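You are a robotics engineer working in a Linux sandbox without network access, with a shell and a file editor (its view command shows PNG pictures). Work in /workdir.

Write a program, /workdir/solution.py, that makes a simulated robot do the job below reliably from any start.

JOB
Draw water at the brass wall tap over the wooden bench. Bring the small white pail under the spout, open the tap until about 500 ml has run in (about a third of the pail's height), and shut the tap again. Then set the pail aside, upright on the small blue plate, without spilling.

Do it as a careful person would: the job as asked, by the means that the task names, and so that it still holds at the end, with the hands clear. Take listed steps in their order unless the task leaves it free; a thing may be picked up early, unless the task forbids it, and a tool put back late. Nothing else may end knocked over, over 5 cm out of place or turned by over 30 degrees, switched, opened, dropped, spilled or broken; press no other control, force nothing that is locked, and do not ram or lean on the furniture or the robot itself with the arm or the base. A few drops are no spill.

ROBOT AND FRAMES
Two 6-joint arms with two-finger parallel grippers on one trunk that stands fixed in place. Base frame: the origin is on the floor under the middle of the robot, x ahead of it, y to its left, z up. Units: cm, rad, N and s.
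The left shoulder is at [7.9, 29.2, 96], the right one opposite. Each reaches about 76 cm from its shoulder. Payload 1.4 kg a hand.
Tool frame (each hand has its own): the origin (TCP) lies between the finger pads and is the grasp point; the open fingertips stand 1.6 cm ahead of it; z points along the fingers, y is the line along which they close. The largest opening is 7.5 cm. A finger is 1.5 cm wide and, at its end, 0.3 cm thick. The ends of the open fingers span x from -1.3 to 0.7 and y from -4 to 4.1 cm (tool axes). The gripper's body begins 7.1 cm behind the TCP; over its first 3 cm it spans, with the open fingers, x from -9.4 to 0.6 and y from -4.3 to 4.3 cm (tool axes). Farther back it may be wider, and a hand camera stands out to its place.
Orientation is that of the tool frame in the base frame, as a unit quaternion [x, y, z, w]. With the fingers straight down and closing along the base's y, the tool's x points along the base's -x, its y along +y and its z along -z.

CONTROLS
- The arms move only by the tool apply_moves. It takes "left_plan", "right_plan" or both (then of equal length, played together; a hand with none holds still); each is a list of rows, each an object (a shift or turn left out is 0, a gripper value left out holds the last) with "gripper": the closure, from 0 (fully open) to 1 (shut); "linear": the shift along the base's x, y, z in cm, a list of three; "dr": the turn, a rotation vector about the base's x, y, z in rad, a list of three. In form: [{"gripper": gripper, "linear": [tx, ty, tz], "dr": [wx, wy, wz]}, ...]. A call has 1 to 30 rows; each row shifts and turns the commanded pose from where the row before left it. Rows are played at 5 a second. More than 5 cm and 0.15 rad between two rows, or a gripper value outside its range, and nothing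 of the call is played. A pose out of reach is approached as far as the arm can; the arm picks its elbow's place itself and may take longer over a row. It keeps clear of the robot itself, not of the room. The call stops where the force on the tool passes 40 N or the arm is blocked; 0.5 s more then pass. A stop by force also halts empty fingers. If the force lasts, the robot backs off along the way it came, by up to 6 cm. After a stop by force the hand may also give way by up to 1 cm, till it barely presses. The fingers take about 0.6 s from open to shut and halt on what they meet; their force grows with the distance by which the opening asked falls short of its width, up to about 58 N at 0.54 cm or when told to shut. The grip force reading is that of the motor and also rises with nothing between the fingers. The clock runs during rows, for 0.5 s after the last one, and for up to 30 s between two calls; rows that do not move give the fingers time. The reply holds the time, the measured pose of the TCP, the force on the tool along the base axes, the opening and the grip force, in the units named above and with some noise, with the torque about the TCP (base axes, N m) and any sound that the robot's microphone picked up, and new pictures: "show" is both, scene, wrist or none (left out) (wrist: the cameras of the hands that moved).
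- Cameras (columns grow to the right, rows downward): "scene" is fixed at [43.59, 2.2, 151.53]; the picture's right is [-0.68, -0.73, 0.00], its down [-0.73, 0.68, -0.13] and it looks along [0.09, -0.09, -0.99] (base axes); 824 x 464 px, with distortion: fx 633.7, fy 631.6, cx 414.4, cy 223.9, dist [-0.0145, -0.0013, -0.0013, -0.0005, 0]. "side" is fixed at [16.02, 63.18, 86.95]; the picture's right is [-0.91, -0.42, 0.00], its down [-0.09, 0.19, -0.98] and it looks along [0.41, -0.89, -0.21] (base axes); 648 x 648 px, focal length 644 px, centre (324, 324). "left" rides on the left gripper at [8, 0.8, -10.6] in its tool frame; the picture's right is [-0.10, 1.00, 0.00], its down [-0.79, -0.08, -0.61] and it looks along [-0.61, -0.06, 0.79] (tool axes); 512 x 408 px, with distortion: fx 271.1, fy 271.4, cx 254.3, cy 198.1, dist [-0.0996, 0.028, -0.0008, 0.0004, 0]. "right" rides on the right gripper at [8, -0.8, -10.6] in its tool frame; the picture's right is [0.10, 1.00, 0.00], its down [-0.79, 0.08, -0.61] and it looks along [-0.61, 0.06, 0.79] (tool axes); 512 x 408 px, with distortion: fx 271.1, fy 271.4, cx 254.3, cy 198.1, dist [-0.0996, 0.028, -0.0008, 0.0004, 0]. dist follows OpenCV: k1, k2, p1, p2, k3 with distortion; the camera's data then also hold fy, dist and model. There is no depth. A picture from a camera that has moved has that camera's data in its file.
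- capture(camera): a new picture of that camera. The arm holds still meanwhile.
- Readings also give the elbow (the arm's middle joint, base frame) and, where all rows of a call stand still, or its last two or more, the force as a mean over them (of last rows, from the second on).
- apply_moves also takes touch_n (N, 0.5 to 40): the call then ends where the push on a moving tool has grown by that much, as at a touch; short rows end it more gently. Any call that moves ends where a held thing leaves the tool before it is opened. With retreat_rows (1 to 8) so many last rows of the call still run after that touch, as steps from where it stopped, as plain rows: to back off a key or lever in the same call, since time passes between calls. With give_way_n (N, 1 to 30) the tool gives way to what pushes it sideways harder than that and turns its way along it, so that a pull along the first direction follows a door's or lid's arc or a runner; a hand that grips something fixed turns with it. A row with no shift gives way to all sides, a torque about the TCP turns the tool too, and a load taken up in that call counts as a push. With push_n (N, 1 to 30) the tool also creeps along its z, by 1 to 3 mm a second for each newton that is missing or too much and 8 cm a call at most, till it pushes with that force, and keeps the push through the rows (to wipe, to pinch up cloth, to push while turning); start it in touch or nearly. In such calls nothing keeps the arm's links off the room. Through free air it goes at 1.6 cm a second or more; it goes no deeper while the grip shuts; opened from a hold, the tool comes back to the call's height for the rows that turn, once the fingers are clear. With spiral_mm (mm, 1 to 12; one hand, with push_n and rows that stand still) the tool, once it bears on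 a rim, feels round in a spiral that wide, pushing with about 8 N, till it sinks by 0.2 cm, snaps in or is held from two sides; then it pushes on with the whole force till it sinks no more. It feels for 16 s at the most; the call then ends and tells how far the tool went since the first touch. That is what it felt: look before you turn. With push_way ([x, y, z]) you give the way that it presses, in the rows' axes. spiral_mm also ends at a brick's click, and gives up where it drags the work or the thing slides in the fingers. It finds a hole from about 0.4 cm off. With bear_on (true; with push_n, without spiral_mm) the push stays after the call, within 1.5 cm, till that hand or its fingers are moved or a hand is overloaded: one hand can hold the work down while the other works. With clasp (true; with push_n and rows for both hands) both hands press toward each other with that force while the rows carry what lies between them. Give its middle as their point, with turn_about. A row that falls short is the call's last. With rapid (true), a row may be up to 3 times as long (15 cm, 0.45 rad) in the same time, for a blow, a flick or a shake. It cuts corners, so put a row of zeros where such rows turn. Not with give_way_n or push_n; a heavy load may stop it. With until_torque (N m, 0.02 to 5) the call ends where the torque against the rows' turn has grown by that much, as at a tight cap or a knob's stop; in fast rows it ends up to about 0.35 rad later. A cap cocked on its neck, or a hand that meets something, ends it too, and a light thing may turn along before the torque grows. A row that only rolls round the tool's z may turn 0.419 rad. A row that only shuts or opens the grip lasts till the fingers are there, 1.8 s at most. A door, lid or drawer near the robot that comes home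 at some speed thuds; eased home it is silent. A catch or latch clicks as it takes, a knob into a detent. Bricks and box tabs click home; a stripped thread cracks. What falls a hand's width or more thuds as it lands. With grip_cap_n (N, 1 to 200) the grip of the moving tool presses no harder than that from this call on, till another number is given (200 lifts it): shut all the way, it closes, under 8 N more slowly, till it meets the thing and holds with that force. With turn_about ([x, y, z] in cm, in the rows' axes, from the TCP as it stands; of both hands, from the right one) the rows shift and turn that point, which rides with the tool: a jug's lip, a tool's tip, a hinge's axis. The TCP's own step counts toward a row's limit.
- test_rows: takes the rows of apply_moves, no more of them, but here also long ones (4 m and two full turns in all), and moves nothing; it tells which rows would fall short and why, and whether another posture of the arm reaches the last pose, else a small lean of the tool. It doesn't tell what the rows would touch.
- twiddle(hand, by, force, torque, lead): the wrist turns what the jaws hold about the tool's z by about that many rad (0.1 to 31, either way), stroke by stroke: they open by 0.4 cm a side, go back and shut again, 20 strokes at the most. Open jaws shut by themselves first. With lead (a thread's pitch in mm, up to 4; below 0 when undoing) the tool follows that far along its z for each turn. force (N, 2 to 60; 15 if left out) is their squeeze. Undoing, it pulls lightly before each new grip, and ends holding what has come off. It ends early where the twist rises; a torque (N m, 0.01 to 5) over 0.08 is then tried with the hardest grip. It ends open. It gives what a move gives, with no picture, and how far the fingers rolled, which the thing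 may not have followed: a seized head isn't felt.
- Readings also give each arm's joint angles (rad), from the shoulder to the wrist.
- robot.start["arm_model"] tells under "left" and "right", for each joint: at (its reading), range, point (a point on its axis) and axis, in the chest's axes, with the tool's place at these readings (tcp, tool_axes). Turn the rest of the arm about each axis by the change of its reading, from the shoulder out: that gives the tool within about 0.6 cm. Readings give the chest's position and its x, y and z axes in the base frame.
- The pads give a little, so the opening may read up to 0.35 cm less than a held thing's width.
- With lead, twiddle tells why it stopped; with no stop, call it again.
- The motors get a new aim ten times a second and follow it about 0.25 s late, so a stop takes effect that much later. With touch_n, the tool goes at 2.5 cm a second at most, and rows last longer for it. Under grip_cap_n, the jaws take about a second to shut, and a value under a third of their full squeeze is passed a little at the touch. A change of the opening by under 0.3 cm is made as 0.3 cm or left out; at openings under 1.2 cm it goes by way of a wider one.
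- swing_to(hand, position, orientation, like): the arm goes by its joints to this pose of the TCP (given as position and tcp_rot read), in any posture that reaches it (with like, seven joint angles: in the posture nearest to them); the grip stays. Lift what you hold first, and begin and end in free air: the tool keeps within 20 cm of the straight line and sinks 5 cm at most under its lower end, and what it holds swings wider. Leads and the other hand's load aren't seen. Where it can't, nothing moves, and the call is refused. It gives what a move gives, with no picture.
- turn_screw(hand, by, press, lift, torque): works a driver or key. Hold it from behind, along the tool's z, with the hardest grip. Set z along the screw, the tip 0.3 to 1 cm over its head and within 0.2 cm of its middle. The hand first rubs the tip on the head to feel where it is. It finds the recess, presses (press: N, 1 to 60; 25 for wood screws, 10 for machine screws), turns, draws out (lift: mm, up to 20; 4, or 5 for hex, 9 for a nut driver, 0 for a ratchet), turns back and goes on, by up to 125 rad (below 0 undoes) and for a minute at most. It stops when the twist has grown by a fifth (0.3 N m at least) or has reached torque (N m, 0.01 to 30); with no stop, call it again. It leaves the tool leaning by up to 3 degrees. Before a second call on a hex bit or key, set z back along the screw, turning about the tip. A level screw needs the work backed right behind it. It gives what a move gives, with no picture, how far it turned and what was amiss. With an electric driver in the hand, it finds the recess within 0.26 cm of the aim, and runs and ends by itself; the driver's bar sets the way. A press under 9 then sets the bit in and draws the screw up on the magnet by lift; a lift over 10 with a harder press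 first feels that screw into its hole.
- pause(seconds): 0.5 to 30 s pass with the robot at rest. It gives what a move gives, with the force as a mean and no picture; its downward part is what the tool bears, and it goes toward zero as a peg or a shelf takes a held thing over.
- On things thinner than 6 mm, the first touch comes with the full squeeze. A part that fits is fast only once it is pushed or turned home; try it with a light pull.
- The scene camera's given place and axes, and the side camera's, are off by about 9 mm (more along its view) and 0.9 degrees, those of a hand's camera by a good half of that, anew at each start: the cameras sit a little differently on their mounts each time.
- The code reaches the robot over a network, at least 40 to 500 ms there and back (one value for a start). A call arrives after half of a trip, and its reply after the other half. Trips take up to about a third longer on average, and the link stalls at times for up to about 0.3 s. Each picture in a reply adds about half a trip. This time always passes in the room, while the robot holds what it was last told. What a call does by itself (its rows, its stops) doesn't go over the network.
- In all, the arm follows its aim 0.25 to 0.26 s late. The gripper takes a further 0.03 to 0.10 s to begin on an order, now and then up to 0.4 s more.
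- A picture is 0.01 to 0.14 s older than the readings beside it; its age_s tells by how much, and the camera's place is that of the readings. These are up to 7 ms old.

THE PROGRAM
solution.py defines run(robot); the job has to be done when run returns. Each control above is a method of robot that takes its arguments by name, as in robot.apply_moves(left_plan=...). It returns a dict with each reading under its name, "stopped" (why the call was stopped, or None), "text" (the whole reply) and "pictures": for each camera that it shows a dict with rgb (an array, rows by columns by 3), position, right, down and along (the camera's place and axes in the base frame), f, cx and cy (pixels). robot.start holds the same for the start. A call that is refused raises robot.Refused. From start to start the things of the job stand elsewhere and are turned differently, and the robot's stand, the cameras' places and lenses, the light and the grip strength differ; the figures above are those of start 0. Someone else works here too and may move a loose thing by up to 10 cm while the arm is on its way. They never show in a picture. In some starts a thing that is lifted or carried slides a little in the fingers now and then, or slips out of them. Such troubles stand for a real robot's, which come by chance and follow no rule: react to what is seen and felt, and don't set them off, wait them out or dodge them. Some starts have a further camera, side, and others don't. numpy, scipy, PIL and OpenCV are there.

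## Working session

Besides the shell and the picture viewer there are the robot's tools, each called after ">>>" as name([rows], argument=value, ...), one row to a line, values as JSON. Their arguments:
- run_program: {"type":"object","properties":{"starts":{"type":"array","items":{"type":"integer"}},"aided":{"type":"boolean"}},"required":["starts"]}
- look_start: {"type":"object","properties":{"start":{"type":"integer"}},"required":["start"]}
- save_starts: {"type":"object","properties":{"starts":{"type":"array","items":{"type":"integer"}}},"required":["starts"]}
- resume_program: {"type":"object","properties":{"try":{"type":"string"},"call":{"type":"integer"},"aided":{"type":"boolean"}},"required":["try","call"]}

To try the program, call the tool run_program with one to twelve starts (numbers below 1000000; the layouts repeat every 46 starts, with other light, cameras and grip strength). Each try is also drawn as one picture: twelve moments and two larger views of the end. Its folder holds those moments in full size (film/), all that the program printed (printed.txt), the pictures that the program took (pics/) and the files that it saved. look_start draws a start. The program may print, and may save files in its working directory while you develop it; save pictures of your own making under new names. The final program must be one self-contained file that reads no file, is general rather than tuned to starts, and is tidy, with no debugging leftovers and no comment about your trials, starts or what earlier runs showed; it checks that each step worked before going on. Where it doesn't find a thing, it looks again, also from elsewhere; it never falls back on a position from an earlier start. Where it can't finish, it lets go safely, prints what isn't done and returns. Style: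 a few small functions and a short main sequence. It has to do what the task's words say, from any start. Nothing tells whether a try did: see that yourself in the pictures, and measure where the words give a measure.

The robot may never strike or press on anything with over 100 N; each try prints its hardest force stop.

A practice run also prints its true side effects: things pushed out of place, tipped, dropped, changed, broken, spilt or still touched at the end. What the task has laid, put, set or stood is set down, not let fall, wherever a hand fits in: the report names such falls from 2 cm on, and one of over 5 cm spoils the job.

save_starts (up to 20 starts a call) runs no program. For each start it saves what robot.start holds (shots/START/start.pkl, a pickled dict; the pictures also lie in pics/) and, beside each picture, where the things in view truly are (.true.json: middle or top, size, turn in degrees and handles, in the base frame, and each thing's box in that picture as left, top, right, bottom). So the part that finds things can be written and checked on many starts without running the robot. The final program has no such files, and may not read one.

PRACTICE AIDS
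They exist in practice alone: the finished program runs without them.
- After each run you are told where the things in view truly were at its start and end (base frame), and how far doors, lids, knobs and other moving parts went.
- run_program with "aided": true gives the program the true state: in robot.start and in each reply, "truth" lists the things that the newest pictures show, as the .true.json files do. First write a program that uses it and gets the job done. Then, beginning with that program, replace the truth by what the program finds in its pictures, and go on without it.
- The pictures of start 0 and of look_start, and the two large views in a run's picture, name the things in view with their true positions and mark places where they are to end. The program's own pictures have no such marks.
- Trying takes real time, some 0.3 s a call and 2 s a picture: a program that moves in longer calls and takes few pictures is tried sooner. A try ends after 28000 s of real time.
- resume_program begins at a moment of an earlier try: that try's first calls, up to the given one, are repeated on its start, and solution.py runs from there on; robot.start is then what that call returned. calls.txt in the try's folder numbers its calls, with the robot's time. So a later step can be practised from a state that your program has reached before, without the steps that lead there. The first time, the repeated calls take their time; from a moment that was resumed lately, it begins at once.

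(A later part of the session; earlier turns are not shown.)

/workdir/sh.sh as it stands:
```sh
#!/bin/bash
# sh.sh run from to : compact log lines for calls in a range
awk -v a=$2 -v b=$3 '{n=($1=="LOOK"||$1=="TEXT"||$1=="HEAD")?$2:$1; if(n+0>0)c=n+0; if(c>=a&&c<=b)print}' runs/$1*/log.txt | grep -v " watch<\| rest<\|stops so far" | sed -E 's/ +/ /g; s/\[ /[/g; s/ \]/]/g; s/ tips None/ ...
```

View /workdir/v/a.png

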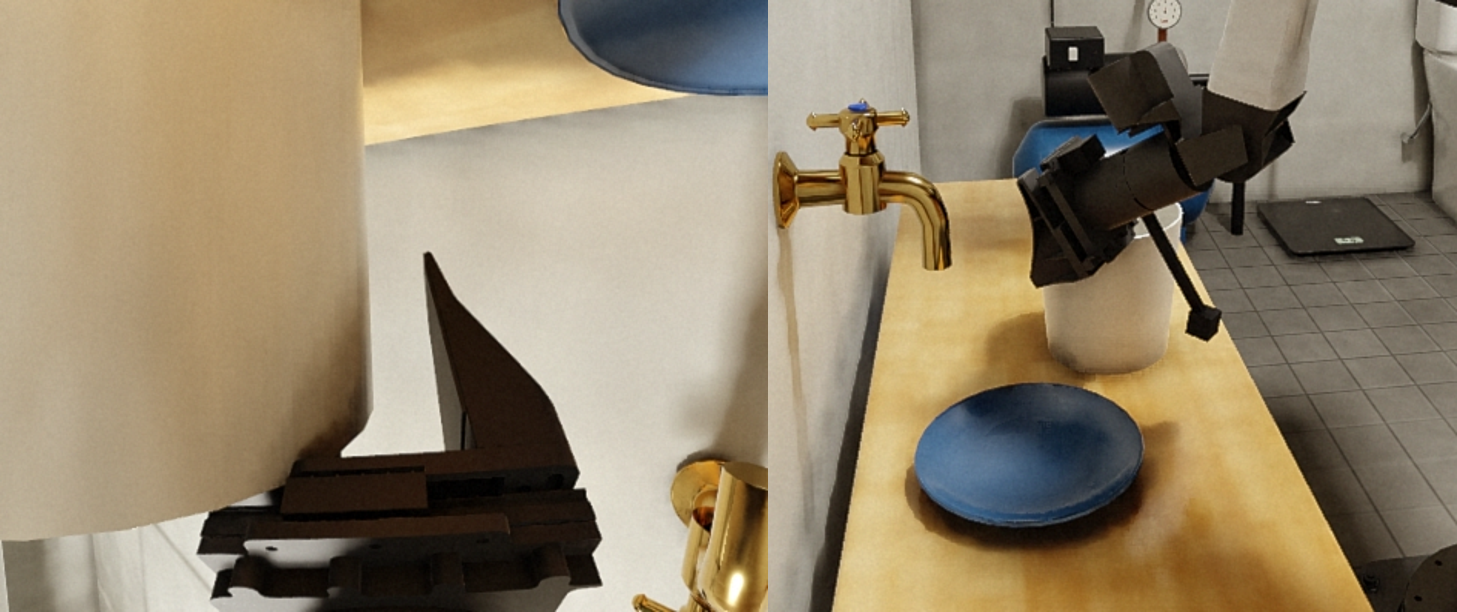

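```bash
cd /workdir && grep -n "plate \[" runs/032_start4/log.txt | sed -E 's/ +/ /g' | sed -E 's/.*(plate \[[^]]*\] true \[[^]]*\]).*pail (\[[^]]*\]).*/\1 pail \2/' | cut -c1-150; ./sh.sh 032_start4 128 178 215 | grep -v "^LOOK"
```

```text
plate [58.04 7.22] true [58.5, 7.9, 46.2] pail [ 59.19 -21.17 52.04]
plate [57.73 6.59] true [58.5, 7.9, 46.2] pail [ 53.02 -24.72 52.65]
plate [57.94 8.13] true [58.5, 7.9, 46.2] pail [47.2 -5.58 52.05]
plate [61.8 14.54] true [62.4, 14.9, 46.4] pail [58.81 5.91 54.36]
plate [62.32 14.42] true [62.4, 15.0, 46.2] pail [57.24 5.8 55.85]
plate [62.35 14.45] true [62.4, 15.0, 46.2] pail [57.76 5.44 55.3 ]
plate [62.24 14.46] true [62.4, 15.0, 46.2] pail [59.02 4.2 55.31]
plate [62.21 14.52] true [62.4, 15.0, 46.2] pail [60.11 3.06 55.66]
plate [62.27 14.58] true [62.4, 15.0, 46.2] pail [61.15 1.92 55.68]
plate [62.16 14.56] true [62.4, 15.0, 46.2] pail [62.89 1.06 56.46]
plate [61.97 14.57] true [62.4, 15.0, 46.2] pail [62.61 0.48 57.37]
plate [61.78 14.56] true [62.4, 15.0, 46.2] pail [62.7 1.18 56.56]
plate [61.53 14.57] true [62.4, 15.0, 46.2] pail [61.43 2.98 54.57]
plate [61.72 14.6 ] true [62.4, 15.0, 46.2] pail [61.22 2.48 54.79]
plate [61.79 14.6 ] true [62.4, 15.0, 46.2] pail [59.84 3.96 55.35]
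plate [62. 14.56] true [62.4, 15.0, 46.2] pail [58.97 4.46 55.48]
plate [61.86 14.49] true [62.4, 15.0, 46.2] pail [57.46 5.81 55.41]
plate [62.27 14.74] true [62.4, 15.0, 46.2] pail [61.45 14.09 56.83]
plate [62.28 14.75] true [62.4, 15.0, 46.2] pail [62.08 14.81 53.96]
plate [62.32 14.49] true [63.0, 14.7, 46.2] pail [63.16 14.8 52.54]
 128 r t225.4 face_tap<check_shut<fi to [59.19 -0.87 74.36] err [0.33 0.59 1.74] [1.2 -1.1 -0.1] F [-2.9, -3.6, 2.7] w 7.52 el 1.548 ht 3/70 lag [-0. -0.5 -0.3 -1.1 0. -0.2]
 129 r t226.8 face_tap<check_shut<fi to [59.19 -0.87 74.36] err [-0.11 0.07 0.] [-0.1 -0.3 0.] F [-1.3, -1.9, -0.2] w 7.52 el 1.555 ht 2/69 lag [0.1 -0.6 -0.3 -1. 0.3 -0.2]
 head 2.3 (true -0.0) 
LEVEL head 2.3
 131 l t229.2 hold<fill to [64.94 8.9 59.92] err [-0.74 -0.03 -0.7] [0.2 1.5 -0.1] F [-5.6, 1.6, -1.1] w 0.6 el 1.124 ht -20/57 lag [3.7 -1.4 5.4 -5.1 -8.8 -0.4]
 132 l t230.6 hold<fill to [64.94 8.9 59.92] err [-0.07 0.15 -0.27] [0.5 0.5 -0.1] F [-7.3, 1.4, -1.0] w 0.6 el 1.101 ht -20/58 lag [3.8 -1.6 5.7 -5.6 -9.3 -0.5]
 head 0.0 (true -0.0) plate [61.78 14.56] true [62.4, 15.0, 46.2] pail [62.7 1.18 56.56] lean 13.5 true [63.3, 1.9, 55.6] 11
LEVEL 19.8 s, timed 512, gauge 484 (0.074)
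 135 l t237.3 hold<fill to [64.43 9.27 59.52] err [0.22 -0.06 -0.12] [-0.7 -2.1 -1.] F [0.4, 0.4, -6.4] w 0.6 el 1.105 ht -18/57 lag [3.6 -1.5 5.9 -4.7 -7.3 0.5]
 136 l t238.6 hold<fill to [64.43 9.27 59.52] err [-0.1 0.29 -0.12] [0.4 0.3 0.4] F [-2.1, 1.3, -4.1] w 0.6 el 1.103 ht -17/54 lag [3.7 -1.8 6. -4.9 -7.7 0.1]
 137 l t240.1 hold<fill to [64. 9.46 59.45] err [-0.12 0.14 0.01] [0.3 -0.2 -0.4] F [4.6, -0.9, -10.3] w 0.6 el 1.098 ht -14/51 lag [3.8 -2. 6. -5.1 -7.7 0.4]
 138 l t241.6 hold<fill to [63.57 9.62 59.41] err [-0.12 0.1 0.02] [0.4 -0.4 -0.] F [3.3, -0.1, -9.0] w 0.6 el 1.072 ht -11/49 lag [3.9 -2.1 5.9 -5.1 -7.5 0.4]
 139 l t243.1 hold<fill to [63.15 9.76 59.39] err [0. -0.1 0.12] [0.3 -0.4 0.] F [2.5, 0.3, -7.6] w 0.6 el 1.016 ht -7/46 lag [3.9 -2. 5.8 -5. -7.3 0.4]
 head 0.0 (true -0.0) plate [61.53 14.57] true [62.4, 15.0, 46.2] pail [61.43 2.98 54.57] lean 0.7 true [61.8, 3.3, 54.3] 2
 141 l t246.1 hold<fill to [63.3 8.94 60.25] err [-0.3 0.45 -0.59] [0.5 0.9 0.2] F [-6.4, 3.9, -4.3] w 0.6 el 0.979 ht -6/44 lag [4.2 -2.4 6.4 -5.6 -8.3 0.3]
 142 l t247.4 hold<fill to [63.3 8.94 60.25] err [-0.29 0.11 -0.38] [0.5 0.9 0.1] F [3.1, -0.2, -8.2] w 0.6 el 0.972 ht -7/44 lag [4.5 -2.5 6.8 -6.1 -9.2 0.3]
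 head 0.0 (true -0.0) plate [61.72 14.6] true [62.4, 15.0, 46.2] pail [61.22 2.48 54.79] lean 1.3 true [61.4, 2.8, 54.5] 4
 144 l t250.8 hold<carry<serve to [62.55 9.47 60.46] err [0.21 -0.24 0.28] [-0.8 -0.4 0.3] F [-2.9, 2.2, -5.8] w 0.6 el 0.93 ht -5/41 lag [4.3 -2.3 6.5 -5.2 -8.8 0.]
 145 l t252.5 hold<carry<serve to [62.11 9.88 61.04] err [0.15 -0.18 0.36] [-0.8 -0.5 -0.4] F [0.8, -0.4, -9.1] w 0.6 el 0.881 ht -2/38 lag [4.2 -2.1 6.1 -4.5 -8.3 0.2]
 head 0.0 (true -0.0) plate [61.79 14.6] true [62.4, 15.0, 46.2] pail [59.84 3.96 55.35] lean 9.3 true [59.9, 4.0, 55.4] 12
 147 l t255.5 hold<carry<serve to [61.29 10.43 61.4] err [0.28 -0.27 0.65] [0. -0.6 0.2] F [4.1, -1.9, -9.1] w 0.6 el 0.99 ht -3/37 lag [3.9 -1.8 5.5 -4.7 -7.6 -0.]
 148 l t256.8 hold<carry<serve to [61.29 10.43 61.4] err [0.01 -0.06 0.37] [-0.2 -0.2 0.3] F [6.0, -2.6, -9.2] w 0.6 el 1.009 ht -3/37 lag [3.9 -1.8 5.1 -4.6 -7.4 -0.2]
 head 0.0 (true -0.0) plate [62. 14.56] true [62.4, 15.0, 46.2] pail [58.97 4.46 55.48] lean 9.7 true [58.9, 4.5, 55.8] 12
 150 l t259.8 hold<carry<serve to [60.65 11.06 61.7] err [-0.17 0.09 -0.25] [0.2 0.5 0.1] F [6.8, -3.2, -10.6] w 0.6 el 1.08 ht -4/36 lag [4. -1.9 5.3 -4.9 -7.8 -0.3]
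 151 l t261.1 hold<carry<serve to [59.99 11.74 61.61] err [0.08 -0.11 0.13] [-0.4 -0.1 0.1] F [5.6, -3.2, -9.3] w 0.6 el 1.159 ht -6/37 lag [4. -1.7 5.2 -4.6 -7.6 -0.4]
 head 0.0 (true -0.0) plate [61.86 14.49] true [62.4, 15.0, 46.2] pail [57.46 5.81 55.41] lean 9.8 true [57.4, 5.8, 55.8] 12
 153 l t264.1 hold<carry<serve to [59.35 12.36 62.03] err [0.03 -0.11 0.17] [-0.1 0. -0.3] F [8.7, -4.6, -11.5] w 0.6 el 1.244 ht -8/37 lag [3.9 -1.6 5. -4.6 -7.5 -0.1]
 154 l t265.4 hold<carry<serve to [58.64 13.08 62.31] err [0.04 0.02 0.14] [-0. -0.1 0.3] F [4.7, -3.5, -10.0] w 0.6 el 1.319 ht -9/37 lag [3.9 -1.7 4.9 -4.7 -7.3 -0.3]
 head 0.0 (true -0.0) pail [56.52 7.43 55.9] lean 9.4 true [55.8, 7.3, 56.5] 12
 157 l t270.1 carry<serve to [59.04 15.63 63.02] err [-0.15 -0.29 -0.14] [-0.5 0.6 -0.8] F [4.7, -0.8, -8.6] w 0.6 el 1.41 ht -5/39 lag [4.1 -1.4 5. -3.9 -8.1 0.2]
 158 l t271.8 carry<serve to [59.48 16.78 62.45] err [0.45 -0.07 0.7] [1. -0.8 0.3] F [2.6, -0.3, -6.5] w 0.6 el 1.445 ht -5/42 lag [3.6 -1.3 4.3 -4.5 -7.5 0.1]
 159 l t273.2 carry<serve to [59.48 16.78 62.45] err [0.17 0.01 0.47] [-0. -0.3 0.1] F [-0.3, -0.1, -6.7] w 0.6 el 1.459 ht -6/42 lag [3.4 -1.3 3.8 -4.5 -7.1 0.1]
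 160 l t274.7 carry<serve to [60.09 18.18 62.02] err [0.04 -0.09 0.36] [0.2 0.1 0.4] F [0.1, -0.6, -3.1] w 0.6 el 1.485 ht -6/45 lag [3.4 -1.2 3.5 -4.4 -7.4 -0.1]
 161 l t276.2 carry<serve to [60.92 19.42 61.9] err [-0.42 -0.2 -0.55] [-0.1 0.1 -0.5] F [-7.2, 0.4, 0.5] w 0.6 el 1.456 ht -5/45 lag [3.8 -1. 4. -3.9 -7.6 0.4]
 162 l t277.5 carry<serve to [60.92 19.42 61.9] err [-0.06 -0.07 -0.35] [-0.1 0.3 0.] F [-3.2, 1.5, -3.8] w 0.6 el 1.436 ht -4/44 lag [3.9 -1. 4.4 -3.8 -7.9 0.4]
 163 l t279.0 carry<serve to [61.72 20.73 61.42] err [0.21 0.07 0.53] [-0. -0.3 -0.3] F [-4.6, 0.5, -1.8] w 0.6 el 1.401 ht -2/45 lag [3.7 -1. 3.8 -3.5 -7.8 0.7]
 head 0.0 (true -0.0) plate [62.27 14.74] true [62.4, 15.0, 46.2] pail [61.45 14.09 56.83] lean 0.3 true [61.2, 14.2, 56.9] 2
 166 l t284.0 hold<serve to [62.16 21.02 61.01] err [-0.35 -0.11 -0.31] [0.3 0.7 0.] F [-4.4, 0.2, -0.8] w 0.6 el 1.37 ht -1/44 lag [4. -0.9 4.1 -3.7 -8.4 0.5]
 167 l t285.4 hold<serve to [62.38 21.22 60.07] err [-0.04 -0.07 0.12] [0.1 0.2 0.] F [-6.3, 0.7, -0.3] w 0.6 el 1.333 ht -1/45 lag [4. -0.9 4. -3.8 -8.6 0.5]
 168 l t286.7 hold<serve to [62.6 21.43 59.13] err [-0.06 0.06 -0.12] [-0. 0. 0.2] F [-0.3, 0.5, -3.2] w 0.6 el 1.295 ht -0/45 lag [4.1 -0.9 4.1 -3.7 -8.6 0.3]
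 head 0.0 (true -0.0) plate [62.28 14.75] true [62.4, 15.0, 46.2] pail [62.08 14.81 53.96] lean 0.6 true [62.0, 15.0, 53.9] 2
 170 l t290.8 set_down<serve to [62.72 21.45 56.32] err [0.97 -0.23 1.19] [-0.7 -1.1 -0.] F [-5.9, 2.0, 3.9] w 0.6 el 1.194 ht -1/47 lag [3.1 -0.7 3. -3. -7.5 0.3]
 171 l t293.5 let_go<set_down<serve to [63.69 21.22 57.51] err [-0.19 0.04 -0.09] [0. 0.1 -0.1] F [-0.4, 0.6, 1.7] w 0.6 el 1.201 ht -2/47 lag [0.2 -0. 0.1 -0. -0.1 0.1]
 172 l grip 4 -> 4.0 0.0
 173 l t296.9 let_go<set_down<serve to [58.79 21.26 65.14] err [-0.54 0.26 -1.17] [0.2 1.1 0.1] F [4.2, -0.1, -5.0] w 4.0 el 1.681 ht -1/46 lag [0.7 -0.3 1.3 -0.2 -1.2 -0.1]
 174 l grip 7.5 -> 7.52 0.1
 head 0.0 (true -0.0) plate [62.32 14.49] true [63.0, 14.7, 46.2] pail [63.16 14.8 52.54] lean 2.0 true [63.2, 14.7, 52.7] 0
LEVEL 19.8 s, timed 484, gauge 484 (0.074)
LEVEL off 0.8 lean 2.0
Done: about 484 ml drawn, the tap shut, the pail on the plate.
```

```bash
cd /workdir && ./sh.sh 032_start4 36 68 215
```

```text
LOOK 36 left t68.2 take<fetch {'tap': 0.55, 'plate': 0.28, 'pail': 0.81} fix [0.75 -1.53 1.3] [-2.43 -5.78 1.35] tips [-0.06 -0.19 0.2]
 head -0.0 (true 0.0) pail [47.52 -5.71 52.12] lean 1.9 true [47.0, -5.6, 52.0] 0
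 37 l t71.3 take<fetch to [48.02 0.31 62.57] err [-0.06 -0.59 0.17] [-0.6 -0.1 -1.1] F [-4.4, 2.4, 2.7] w 6.0 el 1.194 ht -45/22 lag [-0.1 0.4 -0.6 0.6 0.5 0.5]
LOOK 38 left t72.2 take<fetch {'tap': 0.19, 'plate': 0.53, 'pail': 0.88} fix [0.77 -1.63 1.04] [-2.07 -4.36 1.04] tips [0.01 -0.19 0.18]
 plate [57.94 8.13] true [58.5, 7.9, 46.2] pail [47.2 -5.58 52.05] lean 1.5 true [47.0, -5.6, 52.0] 0
 39 l t76.7 take<fetch to [52.72 -0.44 54.69] err [-0.05 0.27 -0.28] [0.3 0.9 0.2] F [-2.1, 2.1, 3.5] w 6.0 el 1.333 ht -34/51 lag [-0.1 0.1 -0.4 -0. -0.2 0.3]
 40 l grip 0 -> 0.96 49.7
 41 l t80.0 take<fetch to [52.88 -0.27 56.16] err [-0.88 0.62 -1.58] [1. 0.8 0.] F [1.2, -1.4, -5.4] w 0.96 el 1.389 ht -34/51 lag [0.9 -0.6 1.6 -1. -0.8 -0.]
 42 l t81.5 take<fetch to [52.88 -0.27 56.16] err [-0.06 0.04 -0.03] [0.3 0.2 0.1] F [1.8, -2.5, -4.4] w 0.64 el 1.393 ht -34/52 lag [0.9 -0.7 1.6 -1.3 -0.9 -0.1]
 43 l t83.1 take<fetch to [52.9 -0.33 57.83] err [-0.18 0.19 -0.18] [0.8 0.4 -0.] F [2.9, -1.6, -5.2] w 0.64 el 1.452 ht -34/52 lag [1.1 -0.8 1.8 -2.1 -1.3 -0.1]
 44 l t84.6 carry<fill to [53.25 1.8 58.03] err [-0.22 -0.11 -0.27] [-0.5 0.5 0.2] F [2.5, -2.9, -3.6] w 0.56 el 1.497 ht -34/52 lag [1.3 -0.7 2. -1.6 -1.9 -0.2]
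 45 l t86.1 carry<fill to [53.79 3.74 58.41] err [-0.34 -0.44 -0.03] [-0.5 0.7 -0.4] F [1.1, -2.6, -5.7] w 0.56 el 1.541 ht -34/53 lag [1.7 -0.3 2.1 -1.1 -2.6 0.1]
 46 l t87.6 carry<fill to [54.31 5.2 58.39] err [-0.1 -0.2 0.03] [-0.6 0.2 -0.5] F [0.7, -2.1, -4.2] w 0.56 el 1.55 ht -33/53 lag [1.8 -0.1 2.1 -0.4 -2.9 0.7]
 47 l t89.1 carry<fill to [55.16 7.1 58.41] err [-0.14 -0.4 0.13] [-0.6 0.2 -0.6] F [1.3, -2.5, -3.5] w 0.56 el 1.559 ht -31/53 lag [1.9 0.3 1.9 0.3 -3.1 1.3]
 48 l t90.7 carry<fill to [55.89 8.24 58.47] err [0.13 0.06 0.17] [0.2 -0.4 -0.] F [0.9, -2.1, -3.5] w 0.56 el 1.552 ht -28/53 lag [1.8 0.2 1.8 0.2 -2.7 1.3]
 49 l t92.2 carry<fill to [56.75 9.77 58.41] err [0.29 -0.05 0.32] [0.3 -0.5 0.1] F [-3.7, -0.3, 2.4] w 0.56 el 1.534 ht -25/53 lag [1.5 0.3 1.4 0. -2.2 1.2]
 50 l t94.1 carry<fill to [58.02 11.97 58.56] err [0.74 -0.01 0.53] [-0.3 -2. 0.4] F [-0.5, -1.0, -0.2] w 0.56 el 1.452 ht -19/49 lag [0.8 0.3 0.9 0.6 -0.2 0.6]
 51 l t95.4 carry<fill to [58.02 11.97 58.56] err [0.71 0.01 0.54] [-0.1 -1.6 0.5] F [2.0, -1.3, -3.5] w 0.56 el 1.447 ht -19/48 lag [0. 0.3 0.4 0.7 1.4 0.1]
 52 l t96.7 carry<fill to [58.02 11.97 58.56] err [0.56 0.04 0.53] [0. -1. 0.1] F [-2.1, -0.3, 2.1] w 0.56 el 1.447 ht -20/48 lag [-0.5 0.2 -0.2 0.7 2.3 -0.1]
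 53 l t98.5 hold<carry<fill to [59.74 13.39 58.17] err [0.18 -0.75 0.92] [-1.1 0.1 -1.3] F [-3.7, 1.4, 5.6] w 0.56 el 1.363 ht -16/47 lag [-0.7 1. -1.1 1.7 2.2 1.2]
 54 l t99.8 hold<carry<fill to [59.74 13.39 58.17] err [0.46 -0.56 0.8] [-1.1 -0.2 -0.3] F [-7.9, 2.8, 12.2] w 0.56 el 1.349 ht -15/47 lag [-1.1 1.5 -1.9 2.7 2.4 1.6]
 55 l t101.1 hold<carry<fill to [59.74 13.39 58.17] err [0.78 -0.27 0.69] [-1.1 -1.5 0.5] F [-6.2, 0.8, 11.4] w 0.56 el 1.351 ht -14/48 lag [-1.9 1.8 -2.6 3.8 3.9 1.2]
LOOK 57 right t105.3 hold<carry<fill {'tap': 0.82, 'plate': 0.38, 'pail': 0.68} fix [0.4 -0.27 1.16] [-0.2 -1.48 -3.45]
 head 0.0 (true 0.0) plate [61.8 14.54] true [62.4, 14.9, 46.4] pail [58.81 5.91 54.36] lean 3.2 true [58.9, 6.0, 54.4] 2
 58 l t107.9 hold<carry<fill to [59.42 13.45 60.23] err [0.81 0.21 -0.76] [-0.9 -2.8 1.3] F [3.7, -0.9, -0.7] w 0.56 el 1.349 ht -10/46 lag [-2.8 1.6 -1.8 4.7 6.7 -0.1]
 59 l t109.4 hold<carry<fill to [59.42 13.45 60.23] err [0.02 0.41 -0.23] [1. 0. 0.7] F [2.1, -0.6, -0.5] w 0.56 el 1.363 ht -9/43 lag [-2.8 1.2 -1.6 3.8 6.5 -0.9]
 60 l t111.3 hold<carry<fill to [58.33 13.7 61.6] err [-0.48 0.19 -0.56] [0.3 1.1 0.1] F [2.3, -0.4, -1.0] w 0.56 el 1.354 ht -6/36 lag [-2.3 1. -1.1 3.6 5.4 -0.9]
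 61 l t112.6 hold<carry<fill to [58.33 13.7 61.6] err [-0.65 0.18 -0.49] [0.5 1.2 -0.1] F [1.0, -0.6, -0.5] w 0.56 el 1.361 ht -6/36 lag [-1.7 0.8 -0.6 3.1 4.2 -0.8]
 62 l t113.9 hold<carry<fill to [58.33 13.7 61.6] err [-0.7 0.15 -0.45] [0.9 1.3 0.1] F [0.9, -0.2, -1.3] w 0.56 el 1.363 ht -6/36 lag [-1. 0.6 -0.1 2.2 2.9 -0.8]
LOOK 63 right t114.8 hold<carry<fill {'tap': 0.78, 'plate': 0.0, 'pail': 0.64} fix [1.06 -0.07 0.73] [-0.21 -1.52 -3.42]
 head 0.0 (true 0.0) pail [55.78 8.38 54.3] lean 10.2 true [55.0, 8.1, 55.3] 13
 64 l t116.9 hold<carry<fill to [57.52 12.78 62.87] err [-1.18 0.88 -1.29] [1.9 2.9 -0.5] F [2.8, -0.8, -4.8] w 0.56 el 1.375 ht -4/33 lag [0.2 -0.2 1.2 0.2 0. -0.4]
 65 l t118.4 hold<carry<fill to [57.52 12.78 62.87] err [-1.09 0.51 -0.61] [1.4 2.1 -0.2] F [2.1, 0.3, -3.9] w 0.56 el 1.393 ht -4/34 lag [1.3 -0.7 1.8 -1.1 -2.1 -0.2]
 66 l t119.8 hold<carry<fill to [57.52 12.78 62.87] err [-0.42 0.09 -0.31] [0.6 0.4 -0.2] F [-3.7, 1.4, 1.4] w 0.56 el 1.389 ht -5/36 lag [1.7 -0.8 2.1 -1.7 -2.5 -0.1]
LOOK 67 right t120.7 hold<carry<fill {'tap': 0.81, 'plate': 0.0, 'pail': 0.67} fix [1.01 -0.08 0.75] [-0.22 -1.51 -3.43]
 head 0.0 (true 0.0) pail [55.08 7.62 55.71] lean 11.4 true [54.5, 7.4, 56.6] 14
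 68 l t122.8 hold<carry<fill to [58.59 11.61 62.1] err [0.69 -0.34 1.27] [-0.5 -1.4 -0.1] F [-6.9, 2.8, 2.7] w 0.56 el 1.274 ht -6/38 lag [0.9 -0.5 0.7 -1. -1.2 0.3]
LOOK 36 right t70.9 survey<_run_code {'tap': 0.83, 'plate': 0.98, 'pail': 0.99} fix [0.14 -0.15 0.82] [-3.29 2.35 0.05]
 head 0.0 (true 0.0) plate [53.16 8.81] true [53.7, 9.9, 46.2] pail [54.42 -34.47 52.54] lean 0.7 true [53.5, -33.6, 52.0] 0
 38 r grip 6 -> 5.95 0.0
 39 r t79.3 take<fetch to [52.2 -38.32 69.17] err [-0.02 0.15 0.12] [-0.6 -0. 0.7] F [-3.1, 2.0, 2.8] w 5.95 el 1.801 ht 5/32 lag [0. 0. -0.2 0.2 -0.1 -0.4]
LOOK 40 right t80.2 take<fetch {'tap': 0.0, 'plate': 0.0, 'pail': 0.76} fix [-0.19 -0.04 0.44] [0.73 4.19 -0.07] tips [-0.64 0.31 1.24]
 pail [52.8 -35.09 52.58] lean 1.0 true [53.5, -33.6, 52.0] 0
 41 r t82.3 take<fetch to [50.75 -38.64 63.6] err [0.56 0.15 0.53] [0.6 -0.7 -0.2] F [-1.3, 1.1, 3.0] w 5.95 el 1.817 ht 3/33 lag [-0.6 -0.1 -0.8 -0.4 0.5 -0.2]
LOOK 42 right t83.2 take<fetch {'tap': 0.0, 'plate': 0.0, 'pail': 0.76} fix [-0.09 -0.15 0.23] [0.13 3.17 -0.45] tips [-0.67 0.28 1.23]
 pail [52.81 -35.55 52.65] lean 1.1 true [53.5, -33.6, 52.0] 0
 43 r t86.9 take<fetch to [54.5 -40.8 56.76] err [-0.55 -0.3 -0.33] [-0.3 0.9 -0.4] F [-1.2, -0.6, 3.7] w 5.95 el 1.761 ht -3/60 lag [-0. 0.2 -0.4 0.1 -0.4 -0.]
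 44 r grip 0 -> 3.41 54.8
TROUBLE 88.4 the fingers missed the pail's rim
 45 r grip 4 -> 4.02 0.0
 46 r t91.7 let_go<clear to [49.17 -40.67 63.92] err [-0.56 0.34 -1.23] [-0.2 2. -0.3] F [0.6, 1.2, -3.5] w 4.02 el 2.171 ht -4/59 lag [0.3 -0.3 0.5 -0.3 -1.2 0.3]
 47 r grip 7.5 -> 7.5 0.2
LOOK 52 right t101.0 survey<_run_code {'tap': 0.85, 'plate': 0.99, 'pail': 0.97} fix [0.06 0.01 0.93] [-3.28 2.55 -0.2]
 head 0.0 (true 0.0) plate [53.09 8.85] true [53.7, 9.9, 46.2] pail [53.07 -34.46 52.67] lean 1.1 true [52.5, -33.5, 52.0] 0
 54 r grip 6 -> 6.0 0.0
 55 r t109.5 take<fetch to [51.11 -38.48 69.21] err [0.26 0.19 0.43] [-0.8 -0.5 0.7] F [-2.5, -0.1, 2.3] w 6.0 el 1.847 ht 6/32 lag [0. -0.1 -0.5 0.4 0.1 -0.6]
LOOK 56 right t110.3 take<fetch {'tap': 0.02, 'plate': 0.0, 'pail': 0.82} fix [-0.2 0.06 0.54] [0.55 4.28 -0.62] tips [-0.65 0.26 1.22]
 pail [51.77 -35.08 52.72] lean 1.4 true [52.5, -33.5, 52.0] 0
 57 r t112.6 take<fetch to [49.9 -38.74 63.68] err [0.41 0.32 0.14] [0.5 -0.4 -0.4] F [-5.1, 0.4, 4.6] w 6.0 el 1.852 ht 4/32 lag [-0.4 -0.4 -0.7 -0.1 0.4 -0.]
LOOK 58 right t113.4 take<fetch {'tap': 0.0, 'plate': 0.0, 'pail': 0.77} fix [-0.13 -0.02 0.55] [-0.47 3.58 -0.65] tips [-0.66 0.27 1.21]
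 pail [51.95 -35.35 52.74] lean 1.4 true [52.5, -33.5, 52.0] 0
 59 r t117.3 take<fetch to [53.99 -40.69 56.62] err [-0.31 -0.51 -0.4] [-0.1 0.7 -0.2] F [-1.7, 1.1, 5.5] w 6.0 el 1.756 ht -1/60 lag [-0. 0.2 -0.3 -0.1 -0.2 0.1]
 60 r grip 0 -> 3.41 54.6
TROUBLE 118.7 the fingers missed the pail's rim
 61 r grip 4 -> 4.0 0.0
 62 r t122.2 let_go<clear to [49.11 -40.9 63.83] err [-0.9 0.26 -1.46] [0.2 2.3 -0.1] F [-0.1, 0.9, -6.2] w 4.0 el 2.168 ht -1/59 lag [0.3 -0.2 0.7 -0.6 -1.3 0.2]
 63 r t123.4 let_go<clear to [49.11 -40.9 63.83] err [-0.11 0. 0.03] [-0.5 -0.1 0.1] F [0.9, 0.5, -3.3] w 4.0 el 2.178 ht -1/62 lag [0.5 -0.2 0.7 -0.1 -1.2 0.1]
 64 r grip 7.5 -> 7.5 0.1
Not done
```

```bash
cd /workdir && sed -i 's#runs/\$1\*/log.txt#runs/$1/log.txt#' sh.sh && ./sh.sh 032_start5 100 133 215; echo; ./sh.sh 032_start3 132 146 215
```

```text
 103 r t174.4 work_tap<fill to [60.38 1.64 74.68] err [-0.21 -1.05 0.] [-2. 1.4 1.1] F [-10.5, -9.3, 6.7] w 1.04 el 1.403 ht -3/71 lag [0.4 0.4 -0.1 1.4 -0.6 0.2]
 104 r t175.6 work_tap<fill to [60.36 0.09 74.68] err [-0.02 0.19 -0.01] [-0.9 -0.7 -1.8] F [-2.3, 1.9, 2.8] w 1.01 el 1.461 ht 0/73 lag [0.4 0.3 -0.1 2.4 0.2 2.]
 105 r grip 4 -> 4.0 0.1
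 106 r t179.2 let_go<work_tap<fill to [54.67 0.8 80.32] err [0.05 -0.42 -1.34] [-0.3 1.4 0.4] F [3.1, 2.1, -2.4] w 4.0 el 1.785 ht 3/71 lag [0.3 0.1 1.5 0.7 -1.8 -0.1]
 107 r grip 7.5 -> 7.51 0.1
 108 r t181.4 face_tap<check_shut<fi to [52.68 -0. 75.44] err [0.21 0.45 1.55] [1.5 -1.3 -0.2] F [1.1, 0.2, 1.8] w 7.51 el 1.841 ht 2/73 lag [0.2 -0.3 -0.1 -0.9 -0.4 0.1]
 109 r t182.6 face_tap<check_shut<fi to [52.68 -0. 75.44] err [-0.16 0.03 -0.28] [0. 0.1 -0.2] F [-1.9, -1.6, 1.5] w 7.51 el 1.836 ht 1/72 lag [0.3 -0.4 0.1 -1. -0.5 0.4]
LOOK 110 right t183.3 face_tap<check_shut<fill {'tap': 0.81} fix [0.03 -0.78 -0.48] [2.88 -0.71 -2.47]
 head 3.3 (true -0.0) 
LEVEL head 3.3
 111 l t184.7 hold<fill to [60.91 6.41 59.71] err [-0.84 0.38 -1.34] [0.6 1.7 -0.1] F [-1.8, 0.2, -5.4] w 0.96 el 1.36 ht -23/68 lag [3.7 -1.9 6.9 -5.9 -9.7 -0.2]
 112 l t186.1 hold<fill to [60.91 6.41 59.71] err [-0.23 0.28 -0.73] [0.6 0.8 0.1] F [-1.6, 0.3, -7.1] w 0.96 el 1.347 ht -23/69 lag [3.9 -2.2 7.6 -6.5 -10.5 -0.4]
 TEXT 113 stopped in row 3 (left hand): the arm was blocked; the commanded pose is now the measured one ['stopped in row 3 (left hand): the arm was blocked; the commanded pose is now the measured one']
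 113 l t187.8 hold<fill to [60.91 6.41 59.71] err [-0.72 0.59 -1.51] [2.6 2.6 -0.] F [-1.1, -0.5, 0.3] w 0.96 el 1.353 ht -23/67 lag [0. 0. 0. -0. 0. -0.]
TROUBLE 187.8 the left arm stopped: stopped in row 3 (left hand): the arm was blocked; the commanded pose is now the measured one
 115 l t196.1 set_down<clear to [59.04 7.77 56.] err [1.39 -1.13 2.23] [-3.8 -5.1 -1.2] F [-1.4, 1.2, 0.4] w 0.96 el 1.318 ht -16/63 lag [-1.4 1.1 -2.2 3.8 5.1 1.2]
 116 l t198.3 let_go<set_down<clear to [60.43 6.64 58.23] err [0. -0.03 0.13] [-0.1 -0.4 0.] F [-3.7, 1.2, 1.8] w 0.93 el 1.321 ht -16/63 lag [0. 0. -0.1 0.1 0.4 -0.]
 117 l grip 4 -> 4.03 0.1
 118 l t201.5 let_go<set_down<clear to [55.63 8.29 65.34] err [0.27 0.11 0.06] [-0.5 -0.5 -0.1] F [3.4, -0.6, -3.8] w 4.03 el 1.813 ht -17/65 lag [-0.5 0.1 -0.6 1.5 1.6 0.2]
 119 l grip 7.5 -> 7.51 0.0
LOOK 124 right t211.2 survey<_run_code {'tap': 0.94, 'plate': 0.72, 'pail': 0.92} fix [-1.47 -0.95 0.59] [-0.05 0.83 -5.55]
 head 0.0 (true -0.0) plate [54.84 2.12] true [55.0, 2.6, 46.2] pail [57.31 2.03 53.68] lean 10.1 true [57.2, 2.1, 53.6] 9
 126 l grip 6 -> 6.0 0.1
 127 l t219.4 take<fetch to [52.42 10.08 70.17] err [0.05 0.27 0.23] [0.3 0.4 0.3] F [-3.6, 2.3, 3.0] w 6.0 el 1.754 ht -18/38 lag [-1. 0.4 -1.8 2. 2.5 -1.1]
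LOOK 128 left t220.2 take<fetch {'tap': 0.58, 'plate': 0.03, 'pail': 0.83} fix [-0.46 -0.03 0.04] [-2.05 0.2 1.77]
 head 0.0 (true -0.0) pail [57.71 1.62 53.63] lean 11.2 true [57.2, 2.1, 53.6] 9
 129 l t223.1 take<fetch to [53.48 9.4 63.84] err [0.08 -0.05 0.05] [0. -0.1 0.2] F [-4.1, 1.3, 4.7] w 6.0 el 1.632 ht -21/39 lag [-1.1 0.4 -1.9 2.1 2.5 -1.3]
LOOK 130 left t223.9 take<fetch {'tap': 0.28, 'plate': 0.19, 'pail': 0.71} fix [-0.44 0.05 0.03] [-1.86 0.21 1.93] tips [-0.06 0.02 0.15]
 pail [57.72 1.63 53.62] lean 11.1 true [57.2, 2.1, 53.6] 9
 131 l t228.4 take<fetch to [60.38 6.8 58.28] err [0.07 -0.1 0.05] [-0. -0.4 -0.4] F [-5.1, 1.7, 6.5] w 6.0 el 1.332 ht -19/69 lag [-1.1 0.5 -1.9 2.5 2.8 -0.1]
 132 l grip 0 -> 3.1 58.0
TROUBLE 229.9 the fingers missed the pail's rim

 132 l t263.1 hold<fill to [64.45 7.13 58.74] err [0.39 -0.09 0.38] [0.3 -0.6 -0.1] F [-5.7, 2.3, -0.8] w 0.48 el 1.002 ht -20/56 lag [4. -2. 6.1 -5.7 -9.4 -0.2]
LOOK 134 right t268.1 hold<fill {'tap': 0.92, 'plate': 0.24, 'pail': 0.67} fix [-0.43 -1.52 1.09] [-1.98 -1.57 -0.64]
 head 0.0 (true -0.0) pail [63.41 0.71 55.42] lean 15.2 true [63.4, 1.1, 54.7] 13
LEVEL 21.5 s, timed 513, gauge 501 (0.069)
 135 l t270.5 hold<fill to [64.29 7.33 58.75] err [-0.47 0.39 -0.81] [0.5 0.2 -0.3] F [-3.5, 3.1, -5.7] w 0.48 el 1.002 ht -17/52 lag [4.4 -2.4 6.9 -5.9 -9.8 0.]
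 136 l t272.0 hold<fill to [64.29 7.33 58.75] err [-0.28 0.11 -0.55] [0.3 0.4 0.1] F [-9.0, 5.0, -1.4] w 0.48 el 0.981 ht -16/52 lag [4.7 -2.5 7.4 -6.1 -10.1 0.]
 TEXT 137 stopped in row 3 (left hand): the arm was blocked; the commanded pose is now the measured one ['stopped in row 3 (left hand): the arm was blocked; the commanded pose is now the measured one']
 137 l t274.0 hold<fill to [64.29 7.33 58.75] err [-1.25 0.88 -1.64] [2.6 3. 0.1] F [-0.9, 1.0, 0.0] w 0.48 el 0.983 ht -15/49 lag [0. 0. 0. 0. -0. -0.]
TROUBLE 274.0 the left arm stopped: stopped in row 3 (left hand): the arm was blocked; the commanded pose is now the measured one
 139 l t281.4 set_down<clear to [61.9 8.53 55.3] err [1.15 -0.09 1.58] [-1.6 -2.2 -0.] F [-6.7, 3.2, 4.8] w 0.48 el 0.85 ht -7/44 lag [-1.1 0.1 -1.6 1.6 2.1 0.]
 140 l t283.3 let_go<set_down<clear to [63.05 8.44 56.88] err [0.06 0.04 0.02] [-0.3 -0. 0.] F [0.1, 1.7, -0.2] w 0.48 el 0.848 ht -8/45 lag [-0.1 -0. -0. 0.3 0. -0.]
 141 l grip 4 -> 3.98 0.1
 142 l t287.4 let_go<set_down<clear to [59.18 8.88 65.26] err [0.11 -0.24 -0.17] [-0.4 -0. -0.4] F [4.3, -1.5, -3.4] w 3.98 el 1.435 ht -9/46 lag [-0.7 0.5 -0.2 1.6 1.7 0.3]
 143 l grip 7.5 -> 7.48 0.1
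```

```bash
cd /workdir && cat > solution.py <<'EOF'
import numpy as np
from scipy.spatial.transform import Rotation as R
np.set_printoptions(precision=2, suppress=True)
def run(robot):
    r = robot.start
    p0 = np.array(r['left_position']); cmd = p0 + [3.9, -2.2, 7.6]
    def go(rows, name, **k):
        nonlocal cmd
        r = robot.apply_moves(left_plan=[{"linear": list(x)} for x in rows], **k)
        cmd = cmd + np.sum(rows, 0); p = np.array(r['left_position'])
        print(name, 't', r['clock'], 'moved', p - p0, 'lag', cmd - p, '%.1f' % np.linalg.norm(cmd - p), r['left_ft_force'], r['left_joint angles'], r['stopped'])
        if r['stopped']: cmd = p
        return r
    go([(0, 0, 0)] * 5, 'still')
    go([(0, 0, 0.8)], 'one 0.8')
    go([(0, 0, 0)] * 5, 'still')
    go([(0, 0, -0.8)], 'down')
    go([(0, 0, -0.8)], 'down')
    go([(0, 0, -0.8)], 'down')
    go([(0, 0, 0.8)] * 3, 'up 3')
    go([(0, 0, -0.8)] * 3, 'down 3')
    go([(0, 0, 0.3)] * 8, 'up 8')
    go([(0, 0, -0.8)] * 3, 'down 3')
    go([(0, 0, 0.1)] * 30, 'up 30')
EOF
```

```text
(no output)
```

>>> resume_program(try="runs/032_start5", call=112, aided=true)

```text
start 5: the program ran to its end; ended at 205 s after 11 calls; force stops 0; side effects: small berry pail is still touched; picture: runs/034_start5/film.png
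truly, at the start (base frame, cm): small berry pail middle [39.8, -26.3, 52.0], turned -58.0 degrees; side plate middle [54.9, 3.2, 46.2], turned 131.0 degrees; shower flow control middle [63.9, -22.5, 104.0], turned to 0.0 degrees (shut 0.0, open 90.0); tap head middle [64.1, 0.0, 73.5], turned to 0.0 degrees (shut 0.0, open 85.0)
truly, at the end (base frame, cm): small berry pail middle [58.3, 1.5, 55.9], turned -11.0 degrees; side plate middle [54.9, 3.2, 46.2], turned 131.0 degrees; tap head middle [64.1, 0.0, 73.5], turned to -0.0 degrees (shut 0.0, open 85.0); dining bench middle [49.0, -7.9, 22.5], turned -90.0 degrees; shower flow control middle [63.9, -22.5, 104.0], turned to 0.0 degrees (shut 0.0, open 90.0)
truly, parts that move: shower flow control turns from 0 (shut) to 90 (open) degrees: 0 at the start, 0 to 0 on the way, 0 at the end; tap head turns from 0 (shut) to 85 (open) degrees: 0 at the start, 0 to 31.1 on the way, -0 at the end
still t 187.7 moved [0.01 0.   0.01] lag [ 3.89 -2.2   7.59] 8.8 [-1.1, 0.3, -7.8] [0.396, 1.618, 0.0, 1.347, -1.028, 1.567, 0.08] None
one 0.8 t 188.5 moved [ 0.48 -0.21  1.19] lag [ 3.42 -1.99  7.21] 8.2 [3.8, -1.2, -10.8] [0.396, 1.59, 0.0, 1.36, -1.028, 1.567, 0.08] None
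still t 190.1 moved [ 0.47 -0.21  1.19] lag [ 3.43 -1.99  7.21] 8.2 [2.1, -1.6, -11.0] [0.396, 1.59, 0.0, 1.361, -1.028, 1.567, 0.08] None
down t 190.9 moved [ 0.79 -0.36  1.41] lag [ 3.11 -1.84  6.19] 7.2 [-7.5, 2.7, 2.1] [0.396, 1.593, 0.0, 1.349, -1.028, 1.567, 0.08] None
down t 191.7 moved [ 1.02 -0.42  1.18] lag [ 2.88 -1.78  5.62] 6.6 [-4.0, 2.0, 0.2] [0.396, 1.611, 0.0, 1.323, -1.028, 1.567, 0.08] None
down t 192.5 moved [ 0.96 -0.4   0.31] lag [ 2.94 -1.8   5.69] 6.7 [-4.3, 1.6, 0.2] [0.396, 1.644, 0.0, 1.29, -1.028, 1.567, 0.08] None
up 3 t 193.7 moved [ 0.42 -0.27  1.25] lag [ 3.48 -1.93  7.15] 8.2 [3.1, -1.5, -11.6] [0.398, 1.587, 0.0, 1.365, -1.028, 1.567, 0.08] None
down 3 t 194.9 moved [ 0.78 -0.42  0.17] lag [ 3.12 -1.78  5.83] 6.8 [-7.2, 4.1, 3.3] [0.398, 1.644, 0.0, 1.295, -1.028, 1.567, 0.08] None
up 8 t 197.1 moved [ 0.38 -0.21  1.13] lag [ 3.52 -1.99  7.27] 8.3 [1.6, -1.2, -11.1] [0.396, 1.59, 0.0, 1.365, -1.028, 1.567, 0.08] None
down 3 t 198.3 moved [ 0.91 -0.54  0.22] lag [ 2.99 -1.66  5.78] 6.7 [-6.0, 1.2, 1.1] [0.4, 1.648, 0.0, 1.286, -1.028, 1.567, 0.08] None
up 30 t 204.9 moved [ 0.44 -0.26  1.69] lag [ 3.46 -1.94  7.31] 8.3 [0.8, -1.0, -10.1] [0.398, 1.571, 0.0, 1.381, -1.028, 1.567, 0.08] None
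```

```bash
cd /workdir && cat > solution.py <<'EOF'
import numpy as np
from scipy.spatial.transform import Rotation as R
np.set_printoptions(precision=2, suppress=True)
def run(robot):
    r = robot.start
    p0 = np.array(r['left_position']); cmd = p0 + [3.9, -2.2, 7.6]
    def go(n, k, name=''):
        nonlocal cmd
        row = np.array([0.23, -0.28, 0.73, -0.6, -0.8, 0]) * k / n
        r = robot.apply_moves(left_plan=[{"linear": list(row[:3]), "dr": list(np.radians(row[3:]))}] * n)
        cmd = cmd + row[:3] * n; p = np.array(r['left_position'])
        print(n, k, 't', r['clock'], 'moved', p - p0, 'lag', cmd - p, '%.1f' % np.linalg.norm(cmd - p), r['left_ft_force'], r['left_joint angles'][1:5], (r['stopped'] or '')[:20])
        if r['stopped']: cmd = p
        return r['stopped']
    for n, k in ((2, 1), (2, 1), (2, 1), (2, 1), (2, -4), (2, -2), (2, -2), (8, 1), (8, 1), (8, 1), (8, 1), (8, 1), (8, 1), (8, 1), (8, 1), (8, 1)):
        if go(n, k): break
EOF
```

```text
(no output)
```

>>> resume_program(try="runs/032_start5", call=112, aided=true)

```text
start 5: the program ran to its end; ended at 189 s after 2 calls; force stops 0; side effects: small berry pail is still touched; picture: runs/035_start5/film.png
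truly, at the start (base frame, cm): small berry pail middle [39.8, -26.3, 52.0], turned -58.0 degrees; side plate middle [54.9, 3.2, 46.2], turned 131.0 degrees; shower flow control middle [63.9, -22.5, 104.0], turned to 0.0 degrees (shut 0.0, open 90.0); tap head middle [64.1, 0.0, 73.5], turned to 0.0 degrees (shut 0.0, open 85.0)
truly, at the end (base frame, cm): small berry pail middle [57.4, 2.2, 53.7], turned -11.0 degrees; side plate middle [55.0, 3.2, 46.3], turned 131.0 degrees; tap head middle [64.1, 0.0, 73.5], turned to -0.0 degrees (shut 0.0, open 85.0); dining bench middle [49.0, -7.9, 22.5], turned -90.0 degrees; shower flow control middle [63.9, -22.5, 104.0], turned to 0.0 degrees (shut 0.0, open 90.0)
truly, parts that move: shower flow control turns from 0 (shut) to 90 (open) degrees: 0 at the start, 0 to 0 on the way, 0 at the end; tap head turns from 0 (shut) to 85 (open) degrees: 0 at the start, 0 to 0 on the way, -0 at the end
2 1 t 187.1 moved [ 0.31 -0.28  0.66] lag [ 3.82 -2.2   7.67] 8.8 [0.2, -0.6, -9.7] [1.607, 0.0, 1.347, -1.031] 
2 1 t 188.8 moved [-0.5   0.25 -0.74] lag [ 4.86 -3.01  9.8 ] 11.3 [0.5, -0.1, -1.1] [1.609, 0.0, 1.351, -0.974] stopped in row 2 (le
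```

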